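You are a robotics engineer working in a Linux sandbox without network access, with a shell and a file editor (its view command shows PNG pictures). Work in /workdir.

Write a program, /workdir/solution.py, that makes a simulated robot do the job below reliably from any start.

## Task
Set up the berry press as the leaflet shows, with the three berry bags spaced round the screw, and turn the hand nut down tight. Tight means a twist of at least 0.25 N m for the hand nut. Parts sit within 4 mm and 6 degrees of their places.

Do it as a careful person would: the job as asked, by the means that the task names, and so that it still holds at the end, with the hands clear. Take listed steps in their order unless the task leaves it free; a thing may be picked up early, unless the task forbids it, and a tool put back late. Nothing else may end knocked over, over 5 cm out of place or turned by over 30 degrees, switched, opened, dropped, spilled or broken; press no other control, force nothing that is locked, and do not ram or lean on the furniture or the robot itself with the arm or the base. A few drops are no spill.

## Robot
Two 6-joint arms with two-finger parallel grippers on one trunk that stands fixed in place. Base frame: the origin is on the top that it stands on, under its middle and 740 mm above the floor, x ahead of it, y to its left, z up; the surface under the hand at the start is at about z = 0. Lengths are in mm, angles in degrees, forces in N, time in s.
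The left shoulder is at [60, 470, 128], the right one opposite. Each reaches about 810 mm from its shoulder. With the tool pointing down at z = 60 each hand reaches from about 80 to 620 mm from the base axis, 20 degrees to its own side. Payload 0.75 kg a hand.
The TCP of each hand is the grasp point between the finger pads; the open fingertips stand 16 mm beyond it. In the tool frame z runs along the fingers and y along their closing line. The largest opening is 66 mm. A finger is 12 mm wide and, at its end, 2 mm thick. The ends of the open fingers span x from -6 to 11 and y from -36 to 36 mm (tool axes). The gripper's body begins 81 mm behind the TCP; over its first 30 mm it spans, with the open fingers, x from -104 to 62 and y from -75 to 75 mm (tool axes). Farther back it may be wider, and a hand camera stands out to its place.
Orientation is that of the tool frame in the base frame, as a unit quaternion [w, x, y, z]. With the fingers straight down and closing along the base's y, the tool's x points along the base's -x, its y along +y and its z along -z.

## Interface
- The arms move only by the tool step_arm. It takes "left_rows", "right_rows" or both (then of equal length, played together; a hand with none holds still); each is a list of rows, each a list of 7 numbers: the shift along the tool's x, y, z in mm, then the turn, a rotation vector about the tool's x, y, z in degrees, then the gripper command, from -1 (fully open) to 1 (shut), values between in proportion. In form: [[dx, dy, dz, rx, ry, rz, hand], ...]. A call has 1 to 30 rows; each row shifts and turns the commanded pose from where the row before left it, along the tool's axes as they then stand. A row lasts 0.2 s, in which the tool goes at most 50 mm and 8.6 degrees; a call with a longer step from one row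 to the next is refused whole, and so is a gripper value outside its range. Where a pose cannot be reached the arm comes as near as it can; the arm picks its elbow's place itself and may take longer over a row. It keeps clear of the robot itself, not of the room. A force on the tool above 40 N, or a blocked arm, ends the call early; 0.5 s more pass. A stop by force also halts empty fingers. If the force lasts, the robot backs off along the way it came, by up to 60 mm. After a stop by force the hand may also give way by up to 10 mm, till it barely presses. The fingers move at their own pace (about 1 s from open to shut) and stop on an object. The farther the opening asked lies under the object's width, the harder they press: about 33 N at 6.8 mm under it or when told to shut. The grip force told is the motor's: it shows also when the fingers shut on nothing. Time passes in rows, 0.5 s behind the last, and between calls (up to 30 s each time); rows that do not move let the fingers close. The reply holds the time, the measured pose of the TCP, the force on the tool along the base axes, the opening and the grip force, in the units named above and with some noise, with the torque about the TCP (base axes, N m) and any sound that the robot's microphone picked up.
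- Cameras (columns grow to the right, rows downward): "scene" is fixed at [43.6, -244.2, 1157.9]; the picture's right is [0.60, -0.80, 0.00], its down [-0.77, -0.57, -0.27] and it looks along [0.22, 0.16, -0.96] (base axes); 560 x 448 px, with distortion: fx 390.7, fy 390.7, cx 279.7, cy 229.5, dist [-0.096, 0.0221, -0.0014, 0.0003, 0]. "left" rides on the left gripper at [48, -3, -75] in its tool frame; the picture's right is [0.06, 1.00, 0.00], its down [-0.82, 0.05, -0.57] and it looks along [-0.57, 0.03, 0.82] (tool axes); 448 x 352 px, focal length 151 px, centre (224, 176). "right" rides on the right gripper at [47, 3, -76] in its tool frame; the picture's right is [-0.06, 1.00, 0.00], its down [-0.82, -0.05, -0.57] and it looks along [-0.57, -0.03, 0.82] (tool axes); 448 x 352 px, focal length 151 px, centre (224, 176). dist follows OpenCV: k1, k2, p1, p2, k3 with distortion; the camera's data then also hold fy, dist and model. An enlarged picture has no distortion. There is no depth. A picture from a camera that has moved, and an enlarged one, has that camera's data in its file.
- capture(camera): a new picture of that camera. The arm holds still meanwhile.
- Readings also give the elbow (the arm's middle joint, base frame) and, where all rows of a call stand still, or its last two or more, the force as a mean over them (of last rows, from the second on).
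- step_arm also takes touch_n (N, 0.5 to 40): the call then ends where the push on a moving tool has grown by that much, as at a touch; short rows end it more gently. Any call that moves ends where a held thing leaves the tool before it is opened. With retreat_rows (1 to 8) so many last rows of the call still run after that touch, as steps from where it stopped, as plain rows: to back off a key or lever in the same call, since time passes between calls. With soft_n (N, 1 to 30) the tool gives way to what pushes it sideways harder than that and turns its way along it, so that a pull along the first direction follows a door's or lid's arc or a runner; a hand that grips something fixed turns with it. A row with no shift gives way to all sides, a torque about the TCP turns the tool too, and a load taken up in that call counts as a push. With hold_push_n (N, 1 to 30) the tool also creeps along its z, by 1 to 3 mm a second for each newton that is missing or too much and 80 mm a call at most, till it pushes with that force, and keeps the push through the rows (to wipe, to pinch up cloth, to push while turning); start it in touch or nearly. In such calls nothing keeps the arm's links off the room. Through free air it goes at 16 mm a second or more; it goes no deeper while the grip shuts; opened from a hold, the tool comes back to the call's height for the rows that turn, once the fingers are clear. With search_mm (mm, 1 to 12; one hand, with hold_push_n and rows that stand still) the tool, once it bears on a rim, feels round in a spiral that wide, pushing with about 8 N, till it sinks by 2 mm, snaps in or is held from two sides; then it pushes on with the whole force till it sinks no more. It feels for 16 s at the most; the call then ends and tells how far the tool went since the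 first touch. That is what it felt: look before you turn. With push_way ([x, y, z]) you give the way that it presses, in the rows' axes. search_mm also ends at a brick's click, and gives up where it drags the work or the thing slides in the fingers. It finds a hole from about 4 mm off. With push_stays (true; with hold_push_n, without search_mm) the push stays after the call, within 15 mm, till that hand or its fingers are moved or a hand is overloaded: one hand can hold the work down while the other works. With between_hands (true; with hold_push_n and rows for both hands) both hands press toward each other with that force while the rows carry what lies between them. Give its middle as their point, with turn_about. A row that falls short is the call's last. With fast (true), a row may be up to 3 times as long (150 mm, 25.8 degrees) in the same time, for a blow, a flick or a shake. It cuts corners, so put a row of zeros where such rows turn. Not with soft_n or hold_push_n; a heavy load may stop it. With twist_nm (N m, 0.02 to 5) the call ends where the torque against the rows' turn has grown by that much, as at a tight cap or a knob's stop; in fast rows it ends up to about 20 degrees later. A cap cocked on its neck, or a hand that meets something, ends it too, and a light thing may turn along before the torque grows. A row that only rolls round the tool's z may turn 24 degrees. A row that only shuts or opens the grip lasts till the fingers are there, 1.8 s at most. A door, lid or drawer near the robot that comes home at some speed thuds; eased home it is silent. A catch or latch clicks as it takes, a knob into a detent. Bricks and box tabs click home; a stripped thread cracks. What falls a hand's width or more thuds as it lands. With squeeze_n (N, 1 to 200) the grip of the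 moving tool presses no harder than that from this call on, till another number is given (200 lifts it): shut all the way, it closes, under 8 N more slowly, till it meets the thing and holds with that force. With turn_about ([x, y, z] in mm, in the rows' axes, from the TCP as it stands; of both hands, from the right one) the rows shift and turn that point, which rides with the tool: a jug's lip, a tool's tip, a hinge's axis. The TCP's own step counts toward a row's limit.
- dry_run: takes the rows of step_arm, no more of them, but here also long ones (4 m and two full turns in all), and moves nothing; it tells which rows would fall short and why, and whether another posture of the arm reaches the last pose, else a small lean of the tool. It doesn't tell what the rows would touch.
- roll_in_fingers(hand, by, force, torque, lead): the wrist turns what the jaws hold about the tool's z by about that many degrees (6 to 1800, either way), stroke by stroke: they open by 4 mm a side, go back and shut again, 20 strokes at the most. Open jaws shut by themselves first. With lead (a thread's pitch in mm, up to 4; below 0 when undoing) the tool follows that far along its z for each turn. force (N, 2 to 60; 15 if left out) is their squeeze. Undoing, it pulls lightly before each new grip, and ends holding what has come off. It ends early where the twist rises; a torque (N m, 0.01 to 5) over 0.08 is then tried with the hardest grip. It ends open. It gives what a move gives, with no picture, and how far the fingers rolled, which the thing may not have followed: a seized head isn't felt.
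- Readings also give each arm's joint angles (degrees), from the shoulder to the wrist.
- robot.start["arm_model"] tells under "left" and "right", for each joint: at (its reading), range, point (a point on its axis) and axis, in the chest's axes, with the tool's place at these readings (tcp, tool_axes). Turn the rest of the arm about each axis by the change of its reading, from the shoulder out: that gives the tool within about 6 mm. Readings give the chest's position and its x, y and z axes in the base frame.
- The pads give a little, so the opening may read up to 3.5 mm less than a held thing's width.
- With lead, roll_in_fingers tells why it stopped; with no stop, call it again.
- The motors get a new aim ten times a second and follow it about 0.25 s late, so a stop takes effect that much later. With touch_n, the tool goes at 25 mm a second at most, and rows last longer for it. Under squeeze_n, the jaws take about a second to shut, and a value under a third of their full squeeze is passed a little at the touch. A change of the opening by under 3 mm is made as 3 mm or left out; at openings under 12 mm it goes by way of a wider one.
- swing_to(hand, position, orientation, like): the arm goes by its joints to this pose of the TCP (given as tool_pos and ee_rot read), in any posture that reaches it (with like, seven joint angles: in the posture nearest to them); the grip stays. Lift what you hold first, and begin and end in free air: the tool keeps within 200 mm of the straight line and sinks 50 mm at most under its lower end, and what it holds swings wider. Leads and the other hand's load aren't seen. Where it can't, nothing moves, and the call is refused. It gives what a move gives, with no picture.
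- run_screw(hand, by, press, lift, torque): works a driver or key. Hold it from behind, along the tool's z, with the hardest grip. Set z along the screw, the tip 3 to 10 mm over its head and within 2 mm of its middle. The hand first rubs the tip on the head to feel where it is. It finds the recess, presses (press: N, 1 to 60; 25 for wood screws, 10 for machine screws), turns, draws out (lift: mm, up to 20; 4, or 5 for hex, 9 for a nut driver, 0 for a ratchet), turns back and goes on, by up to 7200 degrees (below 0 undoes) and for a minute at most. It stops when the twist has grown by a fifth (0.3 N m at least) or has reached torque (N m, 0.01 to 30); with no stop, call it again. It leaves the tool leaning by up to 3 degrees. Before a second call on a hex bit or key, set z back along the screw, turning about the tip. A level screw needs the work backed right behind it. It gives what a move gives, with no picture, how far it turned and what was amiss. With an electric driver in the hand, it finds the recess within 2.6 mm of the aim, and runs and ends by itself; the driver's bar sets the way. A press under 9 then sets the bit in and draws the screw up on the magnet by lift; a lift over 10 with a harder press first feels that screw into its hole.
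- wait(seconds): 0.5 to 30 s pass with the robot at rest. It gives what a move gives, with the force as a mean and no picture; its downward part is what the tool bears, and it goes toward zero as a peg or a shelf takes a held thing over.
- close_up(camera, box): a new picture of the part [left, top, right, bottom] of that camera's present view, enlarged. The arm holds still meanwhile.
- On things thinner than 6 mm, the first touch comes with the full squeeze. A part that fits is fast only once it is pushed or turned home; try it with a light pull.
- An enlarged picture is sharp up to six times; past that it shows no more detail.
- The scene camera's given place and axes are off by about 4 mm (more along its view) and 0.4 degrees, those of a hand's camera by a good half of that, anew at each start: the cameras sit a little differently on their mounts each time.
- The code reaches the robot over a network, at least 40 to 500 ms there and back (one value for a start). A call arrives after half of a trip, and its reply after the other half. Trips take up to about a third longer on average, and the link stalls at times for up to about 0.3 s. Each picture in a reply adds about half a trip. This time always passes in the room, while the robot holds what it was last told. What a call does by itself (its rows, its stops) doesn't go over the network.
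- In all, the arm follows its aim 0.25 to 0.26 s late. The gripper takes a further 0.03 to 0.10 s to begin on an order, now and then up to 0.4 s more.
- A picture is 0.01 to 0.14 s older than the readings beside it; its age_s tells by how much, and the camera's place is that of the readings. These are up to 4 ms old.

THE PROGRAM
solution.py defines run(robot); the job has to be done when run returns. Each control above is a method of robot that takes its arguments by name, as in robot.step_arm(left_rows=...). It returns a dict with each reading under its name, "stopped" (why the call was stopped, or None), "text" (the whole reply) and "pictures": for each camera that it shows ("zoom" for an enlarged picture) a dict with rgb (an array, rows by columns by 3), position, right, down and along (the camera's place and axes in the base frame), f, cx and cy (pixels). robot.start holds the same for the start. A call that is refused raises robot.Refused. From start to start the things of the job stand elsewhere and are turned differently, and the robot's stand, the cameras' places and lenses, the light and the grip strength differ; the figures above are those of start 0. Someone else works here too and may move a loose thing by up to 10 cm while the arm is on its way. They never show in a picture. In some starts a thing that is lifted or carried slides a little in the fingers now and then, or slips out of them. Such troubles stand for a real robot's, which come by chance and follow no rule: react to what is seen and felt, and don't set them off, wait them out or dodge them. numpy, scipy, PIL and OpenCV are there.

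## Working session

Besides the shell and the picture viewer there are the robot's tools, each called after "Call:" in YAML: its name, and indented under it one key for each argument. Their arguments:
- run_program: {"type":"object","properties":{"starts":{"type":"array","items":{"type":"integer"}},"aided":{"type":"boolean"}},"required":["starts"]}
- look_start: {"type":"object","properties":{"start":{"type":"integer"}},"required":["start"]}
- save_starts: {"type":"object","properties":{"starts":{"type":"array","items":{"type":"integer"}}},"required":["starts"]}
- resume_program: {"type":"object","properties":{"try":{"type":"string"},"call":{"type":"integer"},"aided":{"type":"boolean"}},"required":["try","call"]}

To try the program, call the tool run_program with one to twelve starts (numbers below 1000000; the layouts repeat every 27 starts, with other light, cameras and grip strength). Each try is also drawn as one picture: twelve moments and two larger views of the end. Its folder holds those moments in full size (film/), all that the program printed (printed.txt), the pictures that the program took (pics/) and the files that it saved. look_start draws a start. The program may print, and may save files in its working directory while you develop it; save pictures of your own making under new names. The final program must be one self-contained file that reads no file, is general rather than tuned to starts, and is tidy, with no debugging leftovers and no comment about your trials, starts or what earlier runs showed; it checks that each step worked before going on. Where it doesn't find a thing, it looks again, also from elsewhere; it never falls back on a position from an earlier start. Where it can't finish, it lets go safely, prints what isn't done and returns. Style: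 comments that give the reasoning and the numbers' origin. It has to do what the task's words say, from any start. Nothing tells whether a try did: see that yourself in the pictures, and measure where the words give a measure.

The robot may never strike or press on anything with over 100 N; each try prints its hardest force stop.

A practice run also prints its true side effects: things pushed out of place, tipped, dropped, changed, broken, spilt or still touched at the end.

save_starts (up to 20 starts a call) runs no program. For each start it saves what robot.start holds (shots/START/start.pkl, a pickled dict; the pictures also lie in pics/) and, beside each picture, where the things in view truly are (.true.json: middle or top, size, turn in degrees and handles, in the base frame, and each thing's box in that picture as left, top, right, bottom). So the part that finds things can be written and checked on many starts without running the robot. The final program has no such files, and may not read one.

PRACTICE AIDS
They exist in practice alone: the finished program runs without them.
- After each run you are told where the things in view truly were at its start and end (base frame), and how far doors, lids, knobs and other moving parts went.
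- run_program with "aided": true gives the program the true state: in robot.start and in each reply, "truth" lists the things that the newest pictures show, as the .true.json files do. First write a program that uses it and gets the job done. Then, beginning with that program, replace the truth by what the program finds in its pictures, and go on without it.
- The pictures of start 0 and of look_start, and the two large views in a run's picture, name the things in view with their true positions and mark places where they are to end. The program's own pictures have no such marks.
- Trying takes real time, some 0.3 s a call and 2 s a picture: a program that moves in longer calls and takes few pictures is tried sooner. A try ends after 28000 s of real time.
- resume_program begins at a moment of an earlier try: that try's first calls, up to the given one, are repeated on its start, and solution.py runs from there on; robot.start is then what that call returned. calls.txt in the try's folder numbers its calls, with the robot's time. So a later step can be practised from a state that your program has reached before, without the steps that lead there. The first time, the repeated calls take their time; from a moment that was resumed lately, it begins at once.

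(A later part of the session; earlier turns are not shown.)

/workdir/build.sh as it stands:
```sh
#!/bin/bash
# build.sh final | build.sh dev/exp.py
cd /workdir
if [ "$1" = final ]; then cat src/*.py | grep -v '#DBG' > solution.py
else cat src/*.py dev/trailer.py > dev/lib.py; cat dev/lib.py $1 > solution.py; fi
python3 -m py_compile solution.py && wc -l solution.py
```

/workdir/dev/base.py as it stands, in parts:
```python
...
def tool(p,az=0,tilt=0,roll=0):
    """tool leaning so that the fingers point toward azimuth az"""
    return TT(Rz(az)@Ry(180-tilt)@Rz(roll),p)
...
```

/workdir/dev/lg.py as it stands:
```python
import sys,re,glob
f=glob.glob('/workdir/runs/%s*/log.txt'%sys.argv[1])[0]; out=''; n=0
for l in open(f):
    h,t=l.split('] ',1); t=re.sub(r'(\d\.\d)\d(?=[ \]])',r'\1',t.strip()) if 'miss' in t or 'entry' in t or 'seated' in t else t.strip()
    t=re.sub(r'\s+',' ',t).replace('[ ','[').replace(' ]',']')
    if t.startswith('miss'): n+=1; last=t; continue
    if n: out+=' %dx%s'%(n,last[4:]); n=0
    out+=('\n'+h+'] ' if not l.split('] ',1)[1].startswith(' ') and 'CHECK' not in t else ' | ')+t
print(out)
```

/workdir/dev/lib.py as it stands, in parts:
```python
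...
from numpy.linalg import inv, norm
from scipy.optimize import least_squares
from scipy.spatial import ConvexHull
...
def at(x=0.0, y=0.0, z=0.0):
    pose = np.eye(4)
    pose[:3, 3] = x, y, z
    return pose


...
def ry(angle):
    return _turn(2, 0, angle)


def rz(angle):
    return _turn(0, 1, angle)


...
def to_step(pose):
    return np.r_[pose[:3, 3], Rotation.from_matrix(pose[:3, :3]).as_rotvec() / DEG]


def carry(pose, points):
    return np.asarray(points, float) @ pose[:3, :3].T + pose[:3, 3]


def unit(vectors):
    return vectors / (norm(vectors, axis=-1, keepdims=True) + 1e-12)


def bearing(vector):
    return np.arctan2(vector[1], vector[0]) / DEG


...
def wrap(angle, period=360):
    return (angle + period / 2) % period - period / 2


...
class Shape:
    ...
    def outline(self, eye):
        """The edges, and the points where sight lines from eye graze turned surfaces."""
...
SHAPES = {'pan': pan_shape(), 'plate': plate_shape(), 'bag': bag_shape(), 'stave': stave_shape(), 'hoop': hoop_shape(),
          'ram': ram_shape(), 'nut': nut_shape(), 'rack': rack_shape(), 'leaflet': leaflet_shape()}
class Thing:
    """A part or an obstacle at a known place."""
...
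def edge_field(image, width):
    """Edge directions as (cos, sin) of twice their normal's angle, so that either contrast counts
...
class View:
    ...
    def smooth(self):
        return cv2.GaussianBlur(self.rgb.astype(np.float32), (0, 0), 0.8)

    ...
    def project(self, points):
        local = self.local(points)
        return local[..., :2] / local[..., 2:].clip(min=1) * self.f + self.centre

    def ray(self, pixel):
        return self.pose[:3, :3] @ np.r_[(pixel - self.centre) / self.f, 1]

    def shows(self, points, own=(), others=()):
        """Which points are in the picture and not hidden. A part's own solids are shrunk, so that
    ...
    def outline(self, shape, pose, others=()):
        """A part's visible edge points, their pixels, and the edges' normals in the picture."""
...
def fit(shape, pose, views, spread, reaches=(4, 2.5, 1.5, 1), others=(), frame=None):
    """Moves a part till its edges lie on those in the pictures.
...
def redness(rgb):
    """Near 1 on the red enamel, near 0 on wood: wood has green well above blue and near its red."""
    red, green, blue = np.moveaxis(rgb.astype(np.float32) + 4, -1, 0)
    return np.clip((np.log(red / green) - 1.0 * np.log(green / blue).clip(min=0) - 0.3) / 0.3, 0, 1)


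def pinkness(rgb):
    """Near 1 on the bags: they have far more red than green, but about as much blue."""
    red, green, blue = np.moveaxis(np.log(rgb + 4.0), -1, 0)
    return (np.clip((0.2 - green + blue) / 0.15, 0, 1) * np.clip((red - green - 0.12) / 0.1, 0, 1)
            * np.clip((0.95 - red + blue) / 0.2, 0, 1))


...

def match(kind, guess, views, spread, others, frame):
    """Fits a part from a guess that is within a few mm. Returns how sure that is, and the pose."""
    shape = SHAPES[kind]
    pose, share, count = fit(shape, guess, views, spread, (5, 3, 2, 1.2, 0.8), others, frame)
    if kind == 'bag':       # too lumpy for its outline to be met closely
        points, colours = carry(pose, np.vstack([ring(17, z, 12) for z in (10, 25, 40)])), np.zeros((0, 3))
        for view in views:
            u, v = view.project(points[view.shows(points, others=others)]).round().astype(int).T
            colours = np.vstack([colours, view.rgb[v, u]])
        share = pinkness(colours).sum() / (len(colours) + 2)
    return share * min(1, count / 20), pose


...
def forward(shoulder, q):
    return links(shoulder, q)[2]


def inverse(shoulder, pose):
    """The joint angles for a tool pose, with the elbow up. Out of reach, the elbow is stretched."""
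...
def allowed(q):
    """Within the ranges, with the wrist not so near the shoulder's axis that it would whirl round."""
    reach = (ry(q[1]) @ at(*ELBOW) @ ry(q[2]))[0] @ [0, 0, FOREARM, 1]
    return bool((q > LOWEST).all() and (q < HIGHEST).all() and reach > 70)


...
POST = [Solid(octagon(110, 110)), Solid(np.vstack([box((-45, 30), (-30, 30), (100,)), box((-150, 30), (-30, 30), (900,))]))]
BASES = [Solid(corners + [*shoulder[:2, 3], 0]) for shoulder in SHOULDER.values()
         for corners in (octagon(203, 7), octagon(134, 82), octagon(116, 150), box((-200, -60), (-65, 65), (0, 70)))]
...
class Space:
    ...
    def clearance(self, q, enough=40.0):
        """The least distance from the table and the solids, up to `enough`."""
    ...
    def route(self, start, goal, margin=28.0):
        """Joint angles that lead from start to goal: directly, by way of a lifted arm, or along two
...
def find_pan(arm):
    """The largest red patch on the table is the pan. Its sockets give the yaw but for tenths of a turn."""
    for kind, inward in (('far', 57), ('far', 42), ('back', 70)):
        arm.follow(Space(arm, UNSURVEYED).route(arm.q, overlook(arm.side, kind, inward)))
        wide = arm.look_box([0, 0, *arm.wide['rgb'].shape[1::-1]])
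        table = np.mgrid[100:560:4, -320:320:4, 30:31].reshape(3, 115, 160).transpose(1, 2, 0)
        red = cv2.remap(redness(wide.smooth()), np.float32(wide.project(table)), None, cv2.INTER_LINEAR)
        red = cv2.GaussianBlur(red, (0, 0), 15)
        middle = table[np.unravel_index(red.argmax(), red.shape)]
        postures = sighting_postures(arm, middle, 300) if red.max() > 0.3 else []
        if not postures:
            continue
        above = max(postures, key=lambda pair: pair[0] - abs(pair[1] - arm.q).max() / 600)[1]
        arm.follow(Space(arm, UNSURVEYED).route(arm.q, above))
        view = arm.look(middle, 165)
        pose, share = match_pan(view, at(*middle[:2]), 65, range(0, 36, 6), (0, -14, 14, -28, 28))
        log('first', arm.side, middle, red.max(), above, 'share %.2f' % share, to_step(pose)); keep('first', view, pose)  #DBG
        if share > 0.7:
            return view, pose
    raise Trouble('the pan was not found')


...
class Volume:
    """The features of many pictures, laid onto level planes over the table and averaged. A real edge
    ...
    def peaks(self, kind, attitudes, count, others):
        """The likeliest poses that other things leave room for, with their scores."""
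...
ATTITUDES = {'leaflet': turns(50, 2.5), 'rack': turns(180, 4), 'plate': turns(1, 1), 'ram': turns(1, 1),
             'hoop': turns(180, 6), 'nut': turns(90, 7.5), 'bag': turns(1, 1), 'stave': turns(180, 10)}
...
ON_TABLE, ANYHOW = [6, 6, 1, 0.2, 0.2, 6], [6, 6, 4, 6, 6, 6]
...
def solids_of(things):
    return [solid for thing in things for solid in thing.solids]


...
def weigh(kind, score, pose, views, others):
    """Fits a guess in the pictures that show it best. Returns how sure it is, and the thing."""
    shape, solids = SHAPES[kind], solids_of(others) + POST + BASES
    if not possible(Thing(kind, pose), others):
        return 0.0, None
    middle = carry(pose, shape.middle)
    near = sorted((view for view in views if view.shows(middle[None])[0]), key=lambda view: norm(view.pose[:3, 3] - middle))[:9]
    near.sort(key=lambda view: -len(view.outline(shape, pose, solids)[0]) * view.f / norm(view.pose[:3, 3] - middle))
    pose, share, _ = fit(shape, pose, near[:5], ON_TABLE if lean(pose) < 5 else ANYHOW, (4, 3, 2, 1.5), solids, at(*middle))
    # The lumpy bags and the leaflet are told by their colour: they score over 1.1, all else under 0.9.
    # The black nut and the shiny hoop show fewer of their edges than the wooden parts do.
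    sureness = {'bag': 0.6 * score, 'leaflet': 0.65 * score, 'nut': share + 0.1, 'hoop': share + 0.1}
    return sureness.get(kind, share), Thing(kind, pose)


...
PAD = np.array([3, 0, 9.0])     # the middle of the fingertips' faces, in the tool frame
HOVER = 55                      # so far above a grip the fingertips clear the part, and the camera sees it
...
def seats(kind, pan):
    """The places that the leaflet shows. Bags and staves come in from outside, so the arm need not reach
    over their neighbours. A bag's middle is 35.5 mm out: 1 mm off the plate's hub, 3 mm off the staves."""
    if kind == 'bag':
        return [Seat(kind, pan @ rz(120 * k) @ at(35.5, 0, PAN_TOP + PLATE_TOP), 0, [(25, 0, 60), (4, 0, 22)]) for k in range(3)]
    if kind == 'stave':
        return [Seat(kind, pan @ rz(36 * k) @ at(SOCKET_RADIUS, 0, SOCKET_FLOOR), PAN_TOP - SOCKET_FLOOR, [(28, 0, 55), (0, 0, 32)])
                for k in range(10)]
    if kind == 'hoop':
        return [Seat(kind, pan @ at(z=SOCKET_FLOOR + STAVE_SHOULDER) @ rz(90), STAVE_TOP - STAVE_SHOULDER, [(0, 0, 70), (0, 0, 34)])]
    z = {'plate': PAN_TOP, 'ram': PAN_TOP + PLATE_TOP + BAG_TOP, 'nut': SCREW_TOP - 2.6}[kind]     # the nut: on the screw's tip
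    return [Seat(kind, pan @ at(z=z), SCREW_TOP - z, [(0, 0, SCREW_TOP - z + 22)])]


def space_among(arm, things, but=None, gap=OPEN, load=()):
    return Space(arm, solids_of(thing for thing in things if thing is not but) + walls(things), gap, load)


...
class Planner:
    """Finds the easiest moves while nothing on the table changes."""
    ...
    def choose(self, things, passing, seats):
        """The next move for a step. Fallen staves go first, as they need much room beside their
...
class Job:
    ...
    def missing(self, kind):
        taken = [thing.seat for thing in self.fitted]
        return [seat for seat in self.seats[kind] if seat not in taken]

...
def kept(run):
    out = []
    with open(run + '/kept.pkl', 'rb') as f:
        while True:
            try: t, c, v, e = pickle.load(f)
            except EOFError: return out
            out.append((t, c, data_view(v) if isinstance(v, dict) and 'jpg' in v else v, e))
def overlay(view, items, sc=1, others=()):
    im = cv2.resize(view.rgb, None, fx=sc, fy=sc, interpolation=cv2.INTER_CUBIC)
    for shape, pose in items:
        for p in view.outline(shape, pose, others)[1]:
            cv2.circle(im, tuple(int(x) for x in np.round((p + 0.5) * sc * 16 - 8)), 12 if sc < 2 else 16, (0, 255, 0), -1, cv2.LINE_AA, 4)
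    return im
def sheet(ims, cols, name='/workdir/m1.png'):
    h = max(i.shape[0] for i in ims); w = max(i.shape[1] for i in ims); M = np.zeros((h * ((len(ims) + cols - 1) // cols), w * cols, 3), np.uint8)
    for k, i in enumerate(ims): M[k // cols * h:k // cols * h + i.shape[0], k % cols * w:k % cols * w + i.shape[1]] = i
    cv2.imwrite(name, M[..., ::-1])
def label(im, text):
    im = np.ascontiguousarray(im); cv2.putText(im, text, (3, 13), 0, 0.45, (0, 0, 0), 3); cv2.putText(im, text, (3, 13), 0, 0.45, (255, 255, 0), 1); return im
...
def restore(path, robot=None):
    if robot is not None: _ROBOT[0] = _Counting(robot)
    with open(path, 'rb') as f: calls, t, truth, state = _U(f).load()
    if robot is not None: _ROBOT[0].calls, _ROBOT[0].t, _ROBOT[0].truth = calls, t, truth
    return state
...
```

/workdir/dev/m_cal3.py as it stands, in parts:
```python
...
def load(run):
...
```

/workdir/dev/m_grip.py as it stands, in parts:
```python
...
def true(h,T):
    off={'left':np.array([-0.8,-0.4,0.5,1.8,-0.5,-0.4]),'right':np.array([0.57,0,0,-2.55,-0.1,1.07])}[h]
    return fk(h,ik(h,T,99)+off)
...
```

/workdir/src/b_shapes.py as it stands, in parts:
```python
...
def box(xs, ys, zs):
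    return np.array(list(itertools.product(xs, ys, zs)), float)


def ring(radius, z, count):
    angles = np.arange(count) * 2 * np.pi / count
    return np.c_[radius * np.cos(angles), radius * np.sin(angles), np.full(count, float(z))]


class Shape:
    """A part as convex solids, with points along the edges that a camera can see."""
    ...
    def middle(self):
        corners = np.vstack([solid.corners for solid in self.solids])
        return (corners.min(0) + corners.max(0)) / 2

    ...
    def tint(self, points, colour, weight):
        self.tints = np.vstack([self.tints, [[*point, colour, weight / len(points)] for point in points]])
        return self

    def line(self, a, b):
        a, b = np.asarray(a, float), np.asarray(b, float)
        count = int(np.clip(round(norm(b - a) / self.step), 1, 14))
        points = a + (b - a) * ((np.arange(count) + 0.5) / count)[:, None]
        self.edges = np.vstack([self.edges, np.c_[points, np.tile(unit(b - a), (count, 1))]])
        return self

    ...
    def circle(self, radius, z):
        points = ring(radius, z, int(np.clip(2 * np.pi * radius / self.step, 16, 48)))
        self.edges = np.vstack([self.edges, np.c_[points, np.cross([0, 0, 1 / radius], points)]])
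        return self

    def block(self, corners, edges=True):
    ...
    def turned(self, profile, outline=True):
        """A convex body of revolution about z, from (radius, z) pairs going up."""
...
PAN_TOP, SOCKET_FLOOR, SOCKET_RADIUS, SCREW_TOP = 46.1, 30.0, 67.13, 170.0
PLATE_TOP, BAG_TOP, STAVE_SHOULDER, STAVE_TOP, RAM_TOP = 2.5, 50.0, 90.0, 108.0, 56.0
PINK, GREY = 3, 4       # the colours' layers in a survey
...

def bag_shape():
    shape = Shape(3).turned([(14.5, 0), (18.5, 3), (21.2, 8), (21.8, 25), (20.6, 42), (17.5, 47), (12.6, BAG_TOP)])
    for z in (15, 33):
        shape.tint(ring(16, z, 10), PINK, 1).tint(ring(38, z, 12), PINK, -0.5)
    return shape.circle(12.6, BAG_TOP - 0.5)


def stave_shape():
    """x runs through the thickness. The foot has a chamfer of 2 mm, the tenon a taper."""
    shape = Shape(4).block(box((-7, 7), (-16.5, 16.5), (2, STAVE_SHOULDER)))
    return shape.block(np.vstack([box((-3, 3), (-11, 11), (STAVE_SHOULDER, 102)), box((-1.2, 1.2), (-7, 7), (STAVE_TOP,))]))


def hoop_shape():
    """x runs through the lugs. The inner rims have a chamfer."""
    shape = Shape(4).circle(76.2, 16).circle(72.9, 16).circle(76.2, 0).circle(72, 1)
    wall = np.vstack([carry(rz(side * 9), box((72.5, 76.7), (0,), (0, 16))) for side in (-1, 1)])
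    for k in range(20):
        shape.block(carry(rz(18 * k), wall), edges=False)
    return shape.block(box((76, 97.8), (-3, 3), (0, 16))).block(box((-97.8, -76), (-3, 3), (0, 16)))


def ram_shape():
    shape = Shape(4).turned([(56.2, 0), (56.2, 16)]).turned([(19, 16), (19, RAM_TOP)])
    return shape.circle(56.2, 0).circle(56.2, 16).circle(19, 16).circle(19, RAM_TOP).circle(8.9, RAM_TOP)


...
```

View /workdir/m1.png

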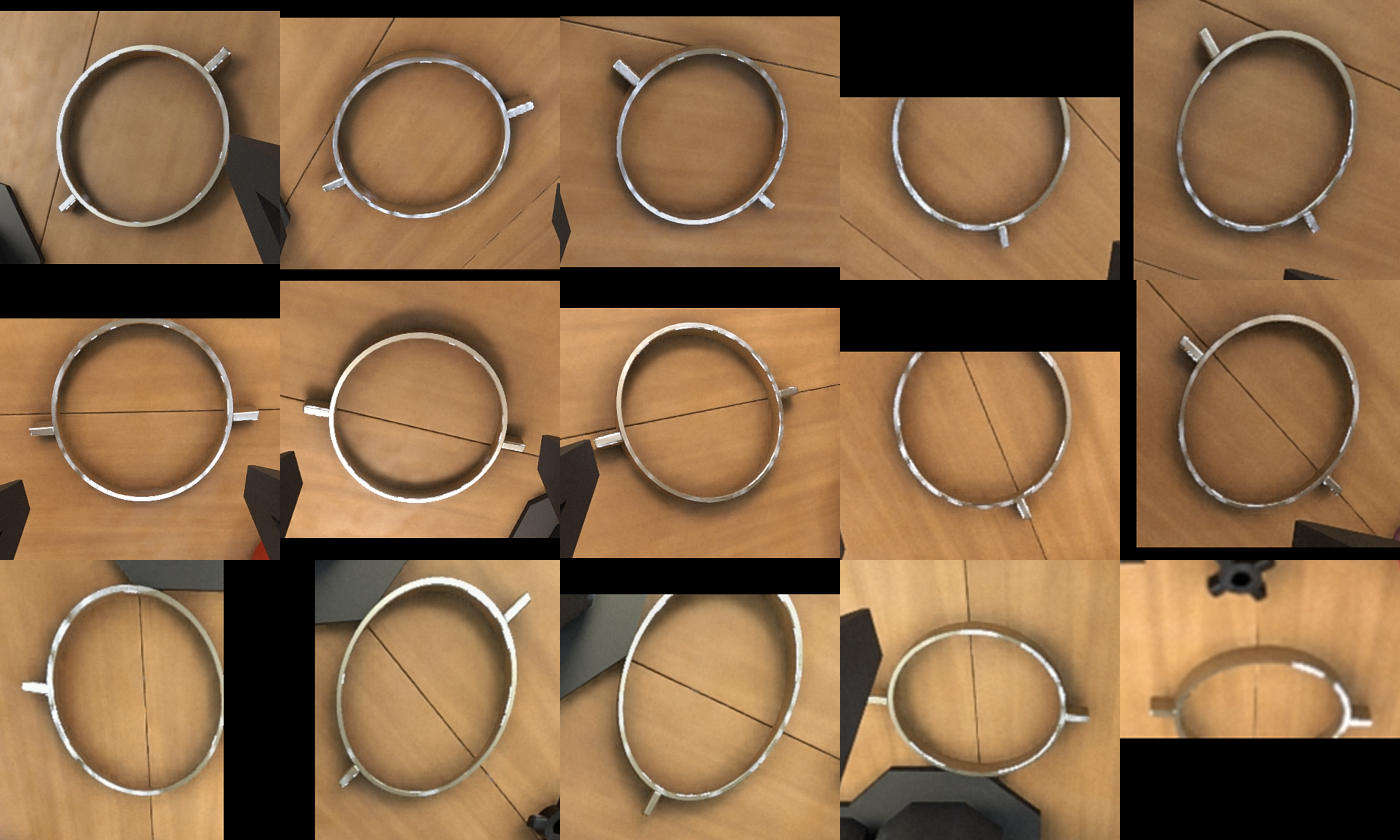

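```bash
cd /workdir/dev; sed -n '577,586p;1012,1021p' ../runs/039_start3/calls.txt | cut -c1-260; cat > t_k.py <<'EOF'
from lib import *
run=sys.argv[1]; calls=[int(a) for a in sys.argv[2:]]
K=[k for k in kept('../runs/'+run) if k[0] in('find','hand') and k[1] in calls]
sheet([label(overlay(v,[(SHAPES[e[0]],e[1])],1.3),'%s %d'%(t,c)) for t,c,v,e in K],2)
EOF
python3 t_k.py 039_start3 1014 1019 579; grep -n "things" ../runs/039_start3/log.txt | cut -c1-900 | tail -3; ls ../runs/039_start3/film
```

```text
577 733.3 s step_arm
578 733.4 s close_up
579 735.1 s step_arm
580 736.1 s step_arm
581 737.4 s step_arm
582 739.5 s step_arm
583 740.5 s step_arm
584 742.8 s step_arm
585 743.6 s swing_to
586 746.3 s step_arm
1012 1320.5 s step_arm
1013 1320.7 s close_up
1014 1322.4 s step_arm
1015 1323.4 s step_arm
1016 1325.2 s step_arm
1017 1327.6 s step_arm
1018 1330.6 s step_arm
1019 1330.7 s close_up
1020 1332.8 s step_arm
1021 1337.5 s step_arm
52:[483 560 678] things leaflet [650. 272. 128.] rack [370. 370.  11.] ram [538. -44.  29.] hoop [ 224. -290.    8.] nut [137. -31.  12.] bag [164. 207.  25.] bag [224. 344.  25.] bag [415. 536.  25.] stave [502. 147.  55.] stave [474. 458.  54.] stave [456. 230.  55.] stave [108. 291.  55.] stave [179. 568.  55.] stave [481. 318.  54.] stave [260. 490.  56.] stave [293. 238.  55.] stave [389. 228.  56.] stave [201. 272.  56.]
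126:[788 936 1068] things leaflet [650. 271. 129.] rack [370. 370.  11.] ram [538. -45.  29.] hoop [ 224. -290.    9.] nut [137. -31.  12.] stave [502. 147.  55.] stave [389. 228.  55.] stave [293. 238.  55.] stave [179. 567.  56.] stave [201. 272.  55.] stave [480. 319.  55.] stave [108. 291.  56.] stave [260. 490.  56.]
291:[1124 1424 1559] things leaflet [650. 272. 129.] rack [370. 370.  12.] ram [ 132. -241.   29.] nut [137. -31.  13.]
00_0s.png
01_48s.png
02_91s.png
03_149s.png
04_265s.png
05_428s.png
06_614s.png
07_865s.png
08_1067s.png
09_1314s.png
10_1536s.png
11_1764s.png
```

View /workdir/m1.png

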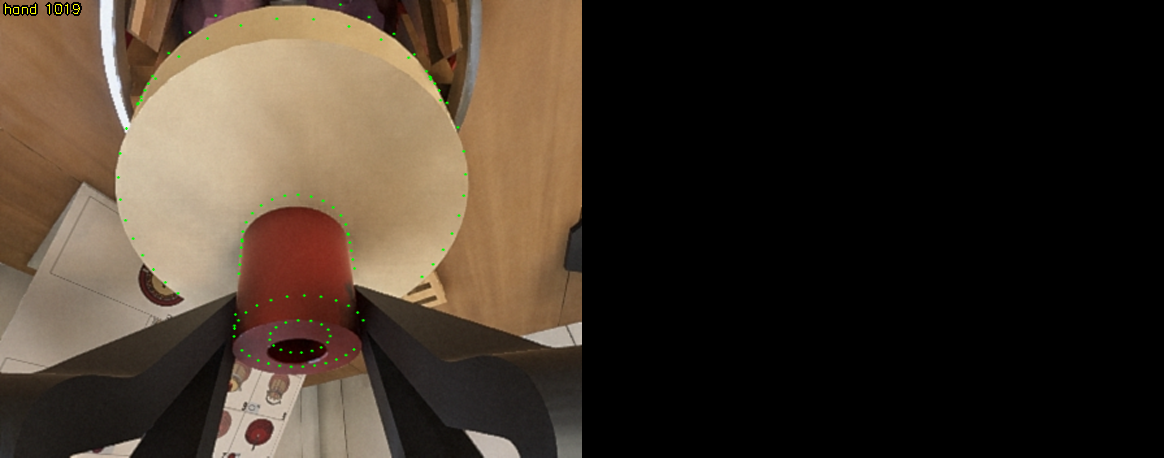

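```bash
cd /workdir/dev; cat > t_route.py <<'EOF'
from lib import *
job=restore('../runs/039_start3/ck_01.pkl')
m=Planner(job.arms,job.things).choose([t for t in job.loose if t.kind=='bag'],[],job.missing('bag'))
arm=m.arm; sp=space_among(arm,job.things,None,max(arm.gap,m.grip.opening))
goal=inverse(arm.shoulder,at(z=HOVER)@m.start@m.grip.pose)
print(arm.side,arm.q,goal,sp.clearance(arm.q),sp.clearance(goal),arm.gap,m.grip.opening)
for dz in (0,10,20,40,60,80,100):
    print(dz,[ '%.1f %d'%(sp.clearance(q),allowed(q)) for q in (inverse(arm.shoulder,at(z=dz)@arm.pose),inverse(arm.shoulder,at(z=dz)@forward(arm.shoulder,goal)))])
t=time.time()
try: print(sp.route(arm.q,goal))
except Trouble as e: print(e)
print(time.time()-t)
EOF
python3 t_route.py
```

```text
right [65.45 30.69 72.83 -6.84 42.37 11.2 ] [ 75.68  45.92  54.99  30.16  42.02 -44.93] 21.52150762468392 30.525102843189728 34.6 60
0 ['21.5 1', '30.5 1']
10 ['21.5 1', '30.5 1']
20 ['21.5 1', '30.5 1']
40 ['21.5 1', '40.0 1']
60 ['21.5 1', '40.0 1']
80 ['21.5 1', '40.0 1']
100 ['34.5 1', '40.0 1']
no free way for the arm
1.3527226448059082
```

```bash
cd /workdir; ls -d runs/02[0-4]* ; cat dev/t_sur.py; python3 - <<'EOF'
import re
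p='src/b_shapes.py'; s=open(p).read()
old=s[s.index('def hoop_shape():'):s.index('def ram_shape():')]
new='''def hoop_shape():
    """x runs through the lugs. Only the top face is seen well, as the sides mirror the table."""
    shape = Shape(4).circle(76.2, HOOP_TOP).circle(72.9, HOOP_TOP)
    wall = np.vstack([carry(rz(side * 9), box((72.5, 76.7), (0,), (0, HOOP_TOP))) for side in (-1, 1)])
    for k in range(20):
        shape.block(carry(rz(18 * k), wall), edges=False)
    for turn in (rz(0), rz(180)):
        lug = carry(turn, box((76, 97.8), (-3, 3), (0, HOOP_TOP)))
        shape.block(lug, edges=False).line(lug[1], lug[5]).line(lug[5], lug[7]).line(lug[7], lug[3])
    return shape


'''
s=s.replace(old,new).replace("PLATE_TOP, BAG_TOP, STAVE_SHOULDER, STAVE_TOP, RAM_TOP = 2.5, 50.0, 90.0, 108.0, 56.0","PLATE_TOP, BAG_TOP, STAVE_SHOULDER, STAVE_TOP, HOOP_TOP, RAM_TOP = 2.5, 50.0, 90.0, 108.0, 16.0, 56.0")
open(p,'w').write(s)
p='src/c_vision.py'; s=open(p).read()
s=s.replace('''def match(kind, guess''','''def turn_to_lugs(pose, views, others, span):
    """Turns the hoop, by up to `span`, to where its lugs shine: they have more blue than what lies beside them."""
    yaws = np.arange(-span, span + 0.1, 0.5)
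    points = np.array([carry(pose @ rz(yaw), box((-94, -88, -81, 81, 88, 94), (-7, 0, 7), (HOOP_TOP,))) for yaw in yaws])
    shine = 10 - abs(yaws) / span       # where no lug shows, it stays as it is
    for view in views:
        seen = view.shows(points.reshape(-1, 3), others=others).reshape(-1, 6, 3).all(2)
        blue = view.sample(view.smooth()[..., 2], points).reshape(-1, 6, 3)
        shine += (seen * (blue[..., 1] - blue[..., ::2].max(2) - 10).clip(0, 60)).sum(1)
    return pose @ rz(yaws[np.convolve(shine, np.ones(7), 'same').argmax()])


def match(kind, guess''')
s=s.replace('''    def ray(self, pixel):''','''    def sample(self, image, points):
        """The values of a picture of this view at rows of points."""
        return cv2.remap(image, np.float32(self.project(points)), None, cv2.INTER_LINEAR)

    def ray(self, pixel):''')
open(p,'w').write(s)
p='src/f_calib.py'; s=open(p).read()
s=s.replace('''        red = cv2.remap(redness(wide.smooth()), np.float32(wide.project(table)), None, cv2.INTER_LINEAR)
        red = cv2.GaussianBlur(red, (0, 0), 15)
''','''        red = cv2.GaussianBlur(wide.sample(redness(wide.smooth()), table), (0, 0), 15)
''')
open(p,'w').write(s)
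p='src/g_survey.py'; s=open(p).read()
s=s.replace('''    pose, share, _ = fit(shape, pose, near[:5], ON_TABLE''','''    if kind == 'hoop':
        pose = turn_to_lugs(pose, near, solids, 90)
    pose, share, _ = fit(shape, pose, near[:5], ON_TABLE''')
open(p,'w').write(s)
EOF
./build.sh dev/x_none.py; cd dev; cat > t_hoop3.py <<'EOF'
from lib import *
import glob,json
for run in sorted(glob.glob('../runs/023_start*')+glob.glob('../runs/039_start*')):
    s=int(run.split('start')[1])
    try: job=restore(run+'/ck_cal.pkl' if '023' in run else run+'/ck_00.pkl')
    except Exception as e: print(run,e); continue
    V=[k[2] for k in kept(run) if k[0]=='survey'][:72]
    T=[t for f in glob.glob(f'/workdir/shots/{s%27}/pics/*.true.json')+glob.glob(f'/workdir/shots/{s%27+27}/pics/*.true.json') for J in [json.load(open(f))] for t in (J if isinstance(J,list) else J.get('things',J)) if t['name']=='hoop']
    vol=Volume(V,solids_of([job.pan])+POST+BASES); out=''
    for sc,p in vol.peaks('hoop',ATTITUDES['hoop'],3,[job.pan]):
        sure,t=weigh('hoop',sc,p,V,[job.pan]); out+=' | %.2f %.2f %s %.1f'%(sc,sure,t.middle.round(),bearing(t.pose[:,0]))
    print(run[8:],T and (T[0]['centre'],wrap(T[0]['yaw'],180)),out)
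EOF
python3 t_hoop3.py
```

```text
runs/020_start0
runs/020_start1
runs/020_start11
runs/020_start12
runs/020_start13
runs/020_start2
runs/020_start3
runs/020_start7
runs/021_start1
runs/022_start1
runs/023_start1
runs/023_start29
runs/023_start34
runs/023_start38
runs/024_start1
from lib import *
import sys
for run in sys.argv[1:]:
    K=kept('../runs/'+run); pan,T2,T=K[-1][3]; V=[v for t,c,v,e in K if t=='survey']; t0=time.time(); print('==',run)
    found,doubts=identify(V,[Thing('pan',pan)],dict(leaflet=1,rack=1,plate=1,ram=1,hoop=1,nut=1,bag=3,stave=10))
    tr=np.array([t['centre'] for t in T+T2 if t['name']=='stave'])
    print(len(found),[int(norm(tr-t.middle,axis=1).min()) for t in found if t.kind=='stave'],np.round(doubts).tolist(),'%.0f s'%(time.time()-t0))
1738 solution.py
023_start1 ([187.0, -246.0, 8.0], 43.0)  | 0.19 0.90 [ 192. -246.    8.] 43.2 | 0.08 0.46 [590.  28.   8.] 42.8 | 0.07 0.35 [ 471. -215.    8.] -10.9
023_start29 ([224.0, -327.0, 8.0], -14.0)  | 0.16 0.94 [ 224. -329.    7.] -13.6 | 0.09 0.39 [ 695. -286.    8.] 2.2 | 0.07 0.31 [ 699. -334.    8.] 17.9
023_start34 ([106.0, -292.0, 8.0], -6.0)  | 0.18 0.77 [ 105. -293.    7.] -5.3 | 0.09 0.51 [ 121. -292.    8.] -7.0 | 0.07 0.40 [ 512. -210.    8.] 36.4
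../runs/023_start38 [Errno 2] No such file or directory: '../runs/023_start38/ck_cal.pkl'
039_start1 ([187.0, -246.0, 8.0], 43.0)  | 0.19 0.90 [ 192. -246.    8.] 43.1 | 0.08 0.46 [596. 314.   8.] -51.6 | 0.07 0.35 [ 469. -214.    8.] -17.5
039_start3 ([224.0, -290.0, 8.0], 57.0)  | 0.17 0.80 [ 224. -290.    8.] 57.0 | 0.08 0.50 [626. 121.   8.] -131.8 | 0.07 0.29 [ 700. -469.    8.] -55.7
039_start4 ([157.0, -234.0, 8.0], -87.0)  | 0.17 0.88 [ 155. -232.    8.] -87.4 | 0.12 0.53 [ 170. -232.    8.] -77.2 | 0.08 0.51 [ 134. -232.    8.] 79.5
039_start7 ([106.0, -292.0, 8.0], -6.0)  | 0.21 0.91 [ 106. -291.    8.] -5.3 | 0.08 0.50 [ 123. -290.    8.] -3.6 | 0.07 0.41 [ 495. -178.    8.] -77.6
```

```bash
cd /workdir; python3 - <<'EOF'
p='src/g_survey.py'; s=open(p).read()
s=s.replace("'nut': share + 0.1, 'hoop': share + 0.1}","'nut': share + 0.1, 'hoop': share + 0.05}")
open(p,'w').write(s)
p='src/c_vision.py'; s=open(p).read()
s=s.replace('''    shape = SHAPES[kind]
    pose, share, count = fit(shape, guess, views''','''    shape = SHAPES[kind]
    if kind == 'hoop':
        guess = turn_to_lugs(guess, views, others, 15)
    pose, share, count = fit(shape, guess, views''')
s+='''

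def locate_held(thing, view, pad):
    """Where a thing in the fingers is, and how sure that is. The jaws fix only its place along their
    closing line: it may have slid in the plane between them, and swung about that line through `pad`."""
    field, found = edge_field(view.smooth(), 2.5), []
    shifts = box(range(-12, 13, 2), (0,), range(-8, 19, 2)) @ pad[:3, :3].T
    for swing in range(-32, 33, 4):
        pose = pad @ ry(swing) @ inv(pad) @ thing.pose
        points, _, normals = view.outline(thing.shape, pose)
        if len(points):
            a, b = normals.T
            merit = (view.sample(field, points + shifts[:, None]) * np.c_[a * a - b * b, 2 * a * b]).sum((1, 2))
            found.append((merit.max() / (len(points) + 10), at(*shifts[merit.argmax()]) @ pose))
    # A bag's lumps tell nothing of a swing; the hoop may also droop from its narrow wall.
    spread = [3, 0.7, 3, 3 if thing.kind == 'hoop' else 1, 1 if thing.kind == 'bag' else 4, 1]
    guesses = [thing.pose] + [pose for _, pose in sorted(found, key=lambda pair: -pair[0])[:3]]
    return max((match(thing.kind, guess, [view], spread, (), pad) for guess in guesses), key=lambda pair: pair[0])
'''
open(p,'w').write(s)
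EOF
./build.sh dev/x_none.py; cd dev; cat > t_hand.py <<'EOF'
from lib import *
rng=np.random.default_rng(0)
res={}
for run in sys.argv[1:]:
  for t,c,v,e in kept('../runs/'+run):
    if t!='hand' or (e[0]=='stave' and rng.random()>0.3): continue
    kind,pose,hold=e; pad=v.tool@at(*PAD)
    s0,p0=locate_held(Thing(kind,v.tool@hold),v,pad); d0=to_step(inv(pad)@p0@inv(pose)@pad)
    out=''
    for k in range(3):
        sw=rng.uniform(-22,22); g=pad@inv(at(rng.uniform(-7,7),0,rng.uniform(-3,12))@ry(sw))@inv(pad)@p0
        s,p=locate_held(Thing(kind,g),v,pad); d=to_step(inv(p0)@p)
        res.setdefault(kind,[]).append((s,norm(d[:3]),norm(d[3:5])))
        out+=' | %.2f %.1f %.1f'%(s,norm(d[:3]),norm(d[3:5]))
    if kind!='stave' or norm(d0)>1: print(run[-7:],c,kind,'%.2f'%s0,d0.round(1),out)
for k,r in res.items(): r=np.array(r); print(k,len(r),'bad',((r[:,1]>1.5)|(r[:,2]>3)).sum(), np.percentile(r,[5,50,95],axis=0).T.round(2).tolist())
EOF
time python3 t_hand.py 039_start3 039_start4
```

```text
1758 solution.py
_start3 267 plate 0.88 [ 0.  0. -0. -0. -0. -0.]  | 0.88 0.0 0.0 | 0.88 0.0 0.0 | 0.88 0.0 0.0
_start3 492 bag 0.92 [-0.9 -0.1 -0.5 -0.3  2.5  0.3]  | 0.93 10.8 3.8 | 0.93 3.2 15.9 | 0.93 5.3 14.3
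_start3 494 bag 0.94 [-1.1 -0.1  0.4  0.3  6.6 -0.2]  | 0.94 0.4 1.0 | 0.94 0.2 0.7 | 0.94 0.4 0.8
_start3 510 bag 0.95 [ 0. -0. -0. -0. -0.  0.]  | 0.95 3.4 10.8 | 0.95 2.5 7.9 | 0.95 3.3 10.2
_start3 512 bag 0.95 [-2.2  0.3  1.   0.6  7.8 -0.3]  | 0.95 2.5 7.9 | 0.95 1.9 6.5 | 0.95 1.7 7.8
_start3 526 bag 0.95 [-0.  0. -0. -0. -0.  0.]  | 0.95 6.5 16.8 | 0.95 13.5 50.4 | 0.95 3.5 11.4
_start3 528 bag 0.95 [ 0. -0. -0. -0.  0.  0.]  | 0.95 2.6 7.1 | 0.95 3.9 12.3 | 0.95 1.1 2.9
_start3 949 stave 0.92 [-1.4  0.6 -0.6 -1.9 -5.6 -0.2]  | 0.92 0.1 0.0 | 0.92 0.1 0.0 | 0.92 0.1 0.0
_start3 998 hoop 0.80 [-6.4 -0.4 -0.  -0.6 -1.9 -4.5]  | 0.78 0.1 0.1 | 0.77 0.6 0.4 | 0.76 1.2 0.7
_start3 1000 hoop 0.75 [-5.6  0.5  3.  -1.6 -0.6 -3.9]  | 0.78 3.8 1.7 | 0.78 1.1 1.2 | 0.78 1.1 1.2
_start3 1019 ram 0.94 [-4.  -0.8 -0.9 -0.9  4.5  0.5]  | 0.94 0.0 0.0 | 0.94 0.0 0.0 | 0.94 0.0 0.0
_start3 1132 ram 0.93 [-0.   0.   0.   0.   0.   0.1]  | 0.93 0.0 0.1 | 0.93 0.0 0.1 | 0.93 0.0 0.1
_start3 1151 nut 0.87 [ 0.  0. -0. -0.  0.  0.]  | 0.87 0.1 0.3 | 0.86 0.0 0.0 | 0.87 0.0 0.1
_start4 167 plate 0.92 [ 0. -0. -0. -0.  0.  0.]  | 0.92 0.0 0.0 | 0.92 0.0 0.0 | 0.92 0.0 0.0
_start4 185 bag 0.94 [-0.1  0.2  1.2  0.4  7.4 -0.1]  | 0.94 0.4 0.8 | 0.93 0.2 0.2 | 0.94 0.2 1.2
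_start4 187 bag 0.93 [  3.9   0.1  19.1  -1.  -23.9   0.2]  | 0.94 7.4 4.8 | 0.94 2.6 3.5 | 0.93 24.1 20.3
_start4 202 bag 0.92 [-2.3 -0.1  2.6 -0.3 12.1  0.1]  | 0.93 3.3 11.2 | 0.93 7.9 19.7 | 0.93 11.2 37.8
_start4 204 bag 0.93 [  6.4  -0.1  15.6   0.1 -20.9  -0. ]  | 0.92 10.2 3.4 | 0.93 18.5 20.2 | 0.92 8.5 7.1
_start4 220 bag 0.95 [  5.8  -0.8  15.9  -0.9 -24.9   0. ]  | 0.94 6.1 9.5 | 0.95 6.3 10.9 | 0.94 6.4 7.6
_start4 222 bag 0.95 [-0. -0.  0. -0.  0. -0.]  | 0.95 9.4 19.3 | 0.95 3.8 9.8 | 0.95 0.5 0.3
_start4 432 hoop 0.74 [ 0.  -0.3  1.8  0.8  0.2  0. ]  | 0.71 0.3 0.2 | 0.80 0.4 0.8 | 0.74 0.5 0.3
_start4 434 hoop 0.84 [ 0.  -0.   0.1 -0.5 -0.2  0. ]  | 0.84 0.3 0.5 | 0.77 1.5 2.5 | 0.84 0.6 0.3
_start4 450 ram 0.90 [-0.  0.  0. -0.  0. -0.]  | 0.90 0.0 0.0 | 0.90 0.0 0.0 | 0.90 0.0 0.0
_start4 469 nut 0.88 [ 0. -0.  0.  0.  0.  0.]  | 0.88 0.0 0.1 | 0.88 0.0 0.1 | 0.88 0.0 0.2
plate 6 bad 0 [[0.88, 0.9, 0.92], [0.0, 0.02, 0.03], [0.01, 0.02, 0.04]]
bag 36 bad 28 [[0.92, 0.94, 0.95], [0.21, 3.45, 14.72], [0.61, 7.88, 24.64]]
stave 21 bad 0 [[0.77, 0.92, 0.94], [0.02, 0.06, 0.61], [0.0, 0.03, 0.44]]
hoop 12 bad 1 [[0.73, 0.78, 0.84], [0.21, 0.59, 2.54], [0.16, 0.58, 2.03]]
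ram 9 bad 0 [[0.9, 0.93, 0.94], [0.01, 0.01, 0.03], [0.01, 0.04, 0.08]]
nut 6 bad 0 [[0.86, 0.88, 0.88], [0.01, 0.02, 0.05], [0.06, 0.11, 0.28]]
real	0m14.234s
user	0m13.806s
sys	0m0.551s
```

```bash
cd /workdir/dev; python3 lg.py 039_start3 | grep -E "^\[9[0-9][0-9] " | cut -c1-900; python3 t_k.py 039_start4 185 187 202 222
```

```text
[913 1147 1256] MOVE stave [293. 238. 55.] left ([0, 0, 79], 90, 0) 9 0.9 False | found 0.91 [0.48 -0.9 0.75 -0.03 -0.14 0.17] T[0 0 -2] 1x [1.4 -0.0 1.6] | gap 12.9 29.1 [1.43 0.1 0.62] | in hand 0.91 [1.02 -0.23 0.64 -0.36 -0.14 -0.08] T[1 0 -2] | in hand 0.86 [0.34 -0.1 0.38 0.3 1.79 0.05] T[0 -1 -1] tilt 0/2 | pan 0.72 35 [-0.47 -0.19 -0.44] 2x [0.2 0.1 8.9] | entry [0.6 -0.4 0.1] | in hand 0.87 [0.33 0.06 0.15 0.28 1.07 -0.15] T[-1 -1 -2] tilt 1/2 2x [0.4 0.3 9.0] | entry [-0.9 0.3 -0.3] | in hand 0.79 [0.29 -0.04 0.33 0.46 1.58 -0.09] T[-1 -3 0] tilt 2/2 8x [0.3 0.7 9.1] | entry [0.4 -0.6 -0.4] | in hand 0.80 [0.46 -0.47 -0.47 1.42 1.94 0.13] T[-2 -4 -1] tilt 3/3 5x [0.4 0.4 11.2] | entry [1.2 -0.0 0.8] | in hand 0.94 [-1.46 0.58 -0.75 -1.89 -3.58 -0.13] T[1 0 -1] tilt 3/3 3x [0.2 0.4 12.6] | entry [-1.0 0.7 -6.0] | seated [0.8 -1.1 0.8] | found 0.90 [-0.46 -0.23 1.57 0.06 -0.07 -0
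[967 1240 1375] MOVE stave [502. 147. 55.] left ([0, 0, 79], 90, 0) 1 0.9 False | found 0.94 [1.06 -0.62 0.23 0.06 -0.21 0.34] T[1 1 -1] 1x [0.8 0.4 0.0] | gap 12.9 29.1 [0.62 -0.54 -0.3] | in hand 0.91 [0.34 -0.24 0.05 -0.42 -0. 0.01] T[1 0 -2] | in hand 0.90 [-0.01 -0.02 -0.02 0.08 -0.03 -0.01] T[0 0 -1] | pan 0.56 34 [-0.53 -0.28 -0.56] 4x [0.4 0.1 8.1] | entry [-0.6 0.3 -8.0] | seated [-0.2 -0.2 1.4] | found 0.93 [-0.01 -0.32 1.6 0.11 -0.13 0.14] T[1 0 -2] | CHECKPOINT 14 989
[989 1277 1412] MOVE hoop [224. -290. 9.] right ([60.0, 44.0, 12.0], 126, 20) 0 15.7 False | found 0.63 [-0.43 0.06 -0.66 0.01 -0.05 0.27] T[0 0 0] 1x [1.3 0.7 1.0] | gap 3.3 29.0 [1.13 0.73 0.45] | in hand 0.63 [-0.87 -0.14 4.26 -0.86 1.55 0.35] T[0 -1 2] tilt 1/2 | in hand 0.67 [-0.12 -0.41 -1.69 0.64 -1.16 -0.12] T[1 0 1] tilt 2/1 | pan 0.56 57 [-0.32 0.03 0.2] 4x [0.4 0.1 8.1] | entry [0.0 -0.6 -11.7] | seated [-0.3 -0.2 -1.3] | found 0.60 [1.02 -0.44 0.16 0.03 -0.1 0.01] T[0 0 0] | CHECKPOINT 15 1011
```

View /workdir/m1.png

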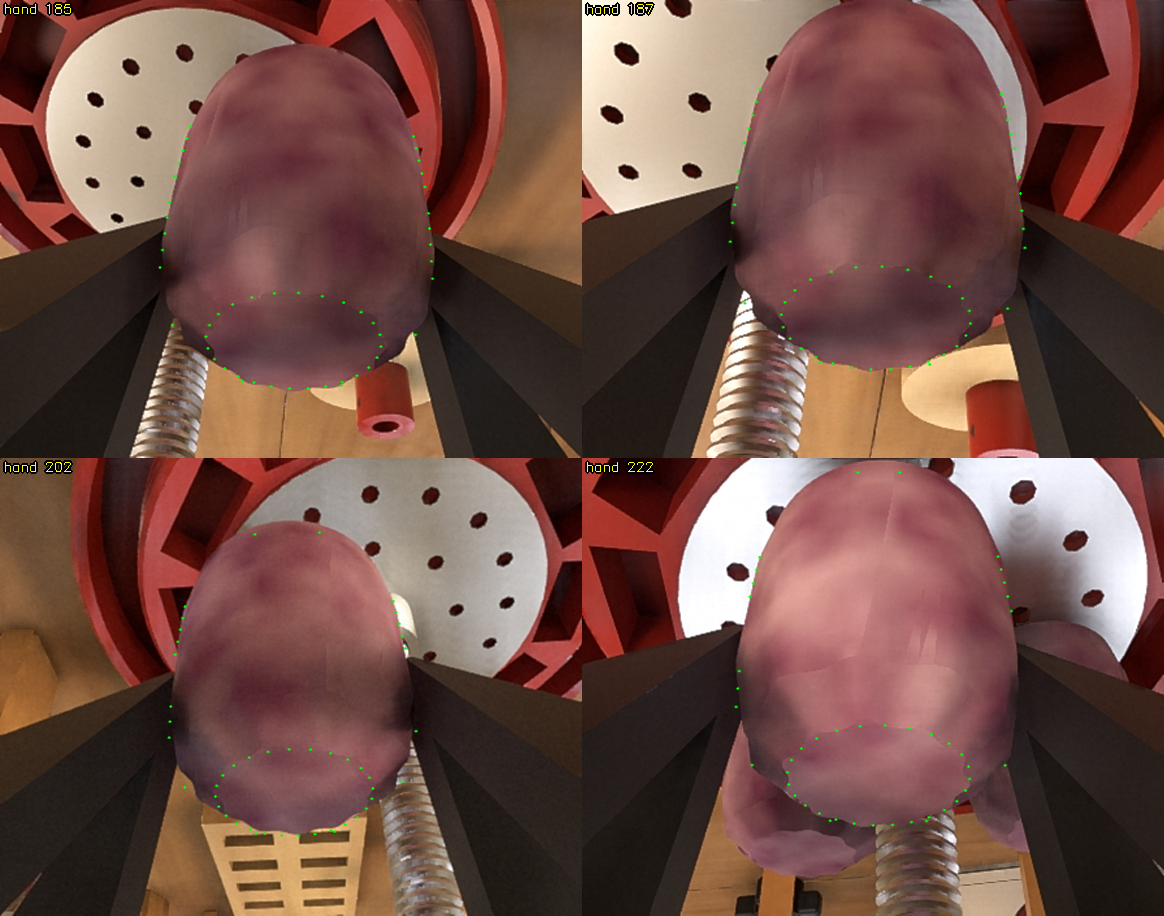

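```bash
cd /workdir; python3 - <<'EOF'
p='src/b_shapes.py'; s=open(p).read()
old=s[s.index('def bag_shape():'):s.index('def stave_shape():')]
new='''def bag_shape():
    profile = np.array([(14.5, 0), (18.5, 3), (21.2, 8), (21.8, 25), (20.6, 42), (17.5, 47), (12.6, BAG_TOP)])
    shape = Shape(3).turned(profile, outline=False).circle(12.6, BAG_TOP - 0.5)
    length = np.r_[0, np.cumsum(norm(np.diff(profile, axis=0), axis=1))]
    curve, along = PchipInterpolator(length, profile), np.arange(0.5, length[-1], 1.2)
    shape.flanks = np.c_[curve(along), unit(curve(along, 1)[:, ::-1] * [1, -1])]
    for z in (15, 33):
        shape.tint(ring(16, z, 10), PINK, 1).tint(ring(38, z, 12), PINK, -0.5)
    return shape


'''
s=s.replace(old,new); open(p,'w').write(s)
p='src/a_base.py'; s=open(p).read()
s=s.replace("from scipy.optimize","from scipy.interpolate import PchipInterpolator\nfrom scipy.optimize"); open(p,'w').write(s)
p='src/c_vision.py'; s=open(p).read()
s=s.replace("share = pinkness(colours).sum() / (len(colours) + 2)","share = (share + pinkness(colours).sum() / (len(colours) + 2)) / 2")
s=s.replace('''    # A bag's lumps tell nothing of a swing; the hoop may also droop from its narrow wall.
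    spread = [3, 0.7, 3, 3 if thing.kind == 'hoop' else 1, 1 if thing.kind == 'bag' else 4, 1]''','''    # A bag's lumps tell little of a swing; the hoop may also droop from its narrow wall.
    spread = [3, 0.7, 3, 3 if thing.kind == 'hoop' else 1, 1 if thing.kind == 'bag' else 4, 1]''')
open(p,'w').write(s)
EOF
./build.sh dev/x_none.py; cd dev; cat > t_bag.py <<'EOF'
from lib import *
ims=[]
for run in sys.argv[1:]:
  for t,c,v,e in kept('../runs/'+run):
    if t!='hand' or e[0]!='bag': continue
    kind,pose,hold=e; pad=v.tool@at(*PAD)
    s1,p1=match(kind,v.tool@hold,[v],[3,.7,3,1,1,1],(),pad)
    s0,p0=locate_held(Thing(kind,v.tool@hold),v,pad); f=lambda p:to_step(inv(pad)@p@inv(v.tool@hold)@pad).round(1)
    print(run[-7:],c,'%.2f'%s1,f(p1),'%.2f'%s0,f(p0))
    ims.append(label(cv2.resize(overlay(v,[(SHAPES[kind],p0)],2),None,fx=0.4,fy=0.4,interpolation=cv2.INTER_AREA),'%d'%c))
sheet(ims[:12],4)
EOF
python3 t_bag.py 039_start3 039_start4 039_start1 039_start7
```

```text
1763 solution.py
_start3 492 0.73 [-3.5 -0.6  2.  -0.5 -0.2  0.5] 0.86 [-5.7 -1.  -0.4 -1.2  1.1  1.4]
_start3 494 0.85 [-1.3 -0.2  0.3 -1.2  2.3  1.1] 0.87 [-1.4 -0.2  0.3 -1.1  2.2  1.2]
_start3 510 0.83 [-0.6 -0.6  5.4 -0.1  0.1  0. ] 0.83 [-0.6 -0.6  5.4 -0.1  0.1  0. ]
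_start3 512 0.85 [-0.2  0.2  1.7  0.4  0.5 -0.2] 0.88 [-4.1  0.6  3.9  1.5 14.9 -1. ]
_start3 526 0.85 [ 0.1 -0.3  2.3  0.   0.1 -0. ] 0.85 [ 0.1 -0.3  2.3  0.   0.1 -0. ]
_start3 528 0.85 [-0.4 -0.1  0.6 -0.1  0.5  0. ] 0.85 [-0.4 -0.1  0.6 -0.1  0.5  0. ]
_start4 185 0.85 [ 4.7  0.3 -6.4 -0.4  0.6  0.1] 0.87 [ 4.7  0.3 -6.6 -0.4  0.8  0.2]
_start4 187 0.86 [-0.3  0.1  1.2  0.5  1.1 -0.2] 0.86 [-0.3  0.1  1.2  0.5  1.1 -0.2]
_start4 202 0.84 [ 0.2  0.1  1.3 -0.1  0.1  0. ] 0.84 [  5.9   0.1  16.7   0.4 -20.1  -0. ]
_start4 204 0.81 [-0.6  0.3  1.5  0.9  0.3 -0.3] 0.81 [  4.5   0.1  12.8   0.7 -15.4  -0.1]
_start4 220 0.83 [ 1.8  0.1 -2.6  1.1  1.1 -0.4] 0.84 [  7.4  -0.2   8.4  -0.4 -17.4   0. ]
_start4 222 0.84 [-1.8  0.6  2.9 -0.4  0.5  0.2] 0.84 [-1.8  0.6  2.9 -0.4  0.5  0.2]
_start1 282 0.79 [ 2.2 -0.2 -0.4 -1.3  1.5 -0. ] 0.84 [ 3.  -0.  12.5  0.4 -6.8  0. ]
_start1 295 0.83 [ 0.8  0.7  3.1 -0.3  0.3  0.1] 0.86 [0.8 0.8 3.2 0.1 0.2 0. ]
_start1 297 0.83 [-0.6  0.2  1.4  0.7  0.3 -0.2] 0.84 [  4.1   0.1   7.6   0.2 -12.   -0. ]
_start1 312 0.78 [-2.  -0.4 -0.4  1.9 -0.2 -0.7] 0.84 [  3.2  -1.   12.6   0.4 -18.9  -0.2]
_start1 314 0.79 [-0.4 -0.2  2.3 -0.7  0.5  0.3] 0.82 [  4.4  -0.   16.9   0.4 -19.   -0. ]
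_start1 330 0.85 [ 0.7  0.6  1.5  0.5  0.8 -0.2] 0.87 [  4.5   0.3   7.3  -0.7 -11.    0.2]
_start1 332 0.85 [-0.2  0.2  1.2  0.6  0.5 -0.2] 0.87 [  4.8   0.1  12.8  -0.2 -14.3   0.1]
_start7 186 0.77 [ 2.5  1.  -4.4 -0.4 -0.1  0.1] 0.85 [-0.3  1.2 -8.5 -0.3 11.3  0.1]
_start7 188 0.87 [-0.8  0.8 -5.8  1.7  0.1 -0.5] 0.87 [-0.8  0.8 -5.8  1.7  0.1 -0.5]
_start7 206 0.81 [-0.   0.3 -0.3  0.7  0.6 -0.3] 0.83 [  6.1   0.1  15.2   0.  -19.8   0. ]
_start7 208 0.84 [-0.6  0.2  1.9  0.2  1.1 -0.1] 0.84 [  4.2   0.1  12.9  -0.4 -15.5   0.1]
_start7 223 0.82 [-0.1  0.1  3.1 -0.3  1.4  0.1] 0.83 [-2.6  0.3  5.2 -0.  16.  -0.1]
_start7 225 0.80 [-1.1 -0.4  1.  -0.5 -0.6  0.2] 0.82 [  5.   -0.2  16.3  -0.8 -19.8   0.1]
```

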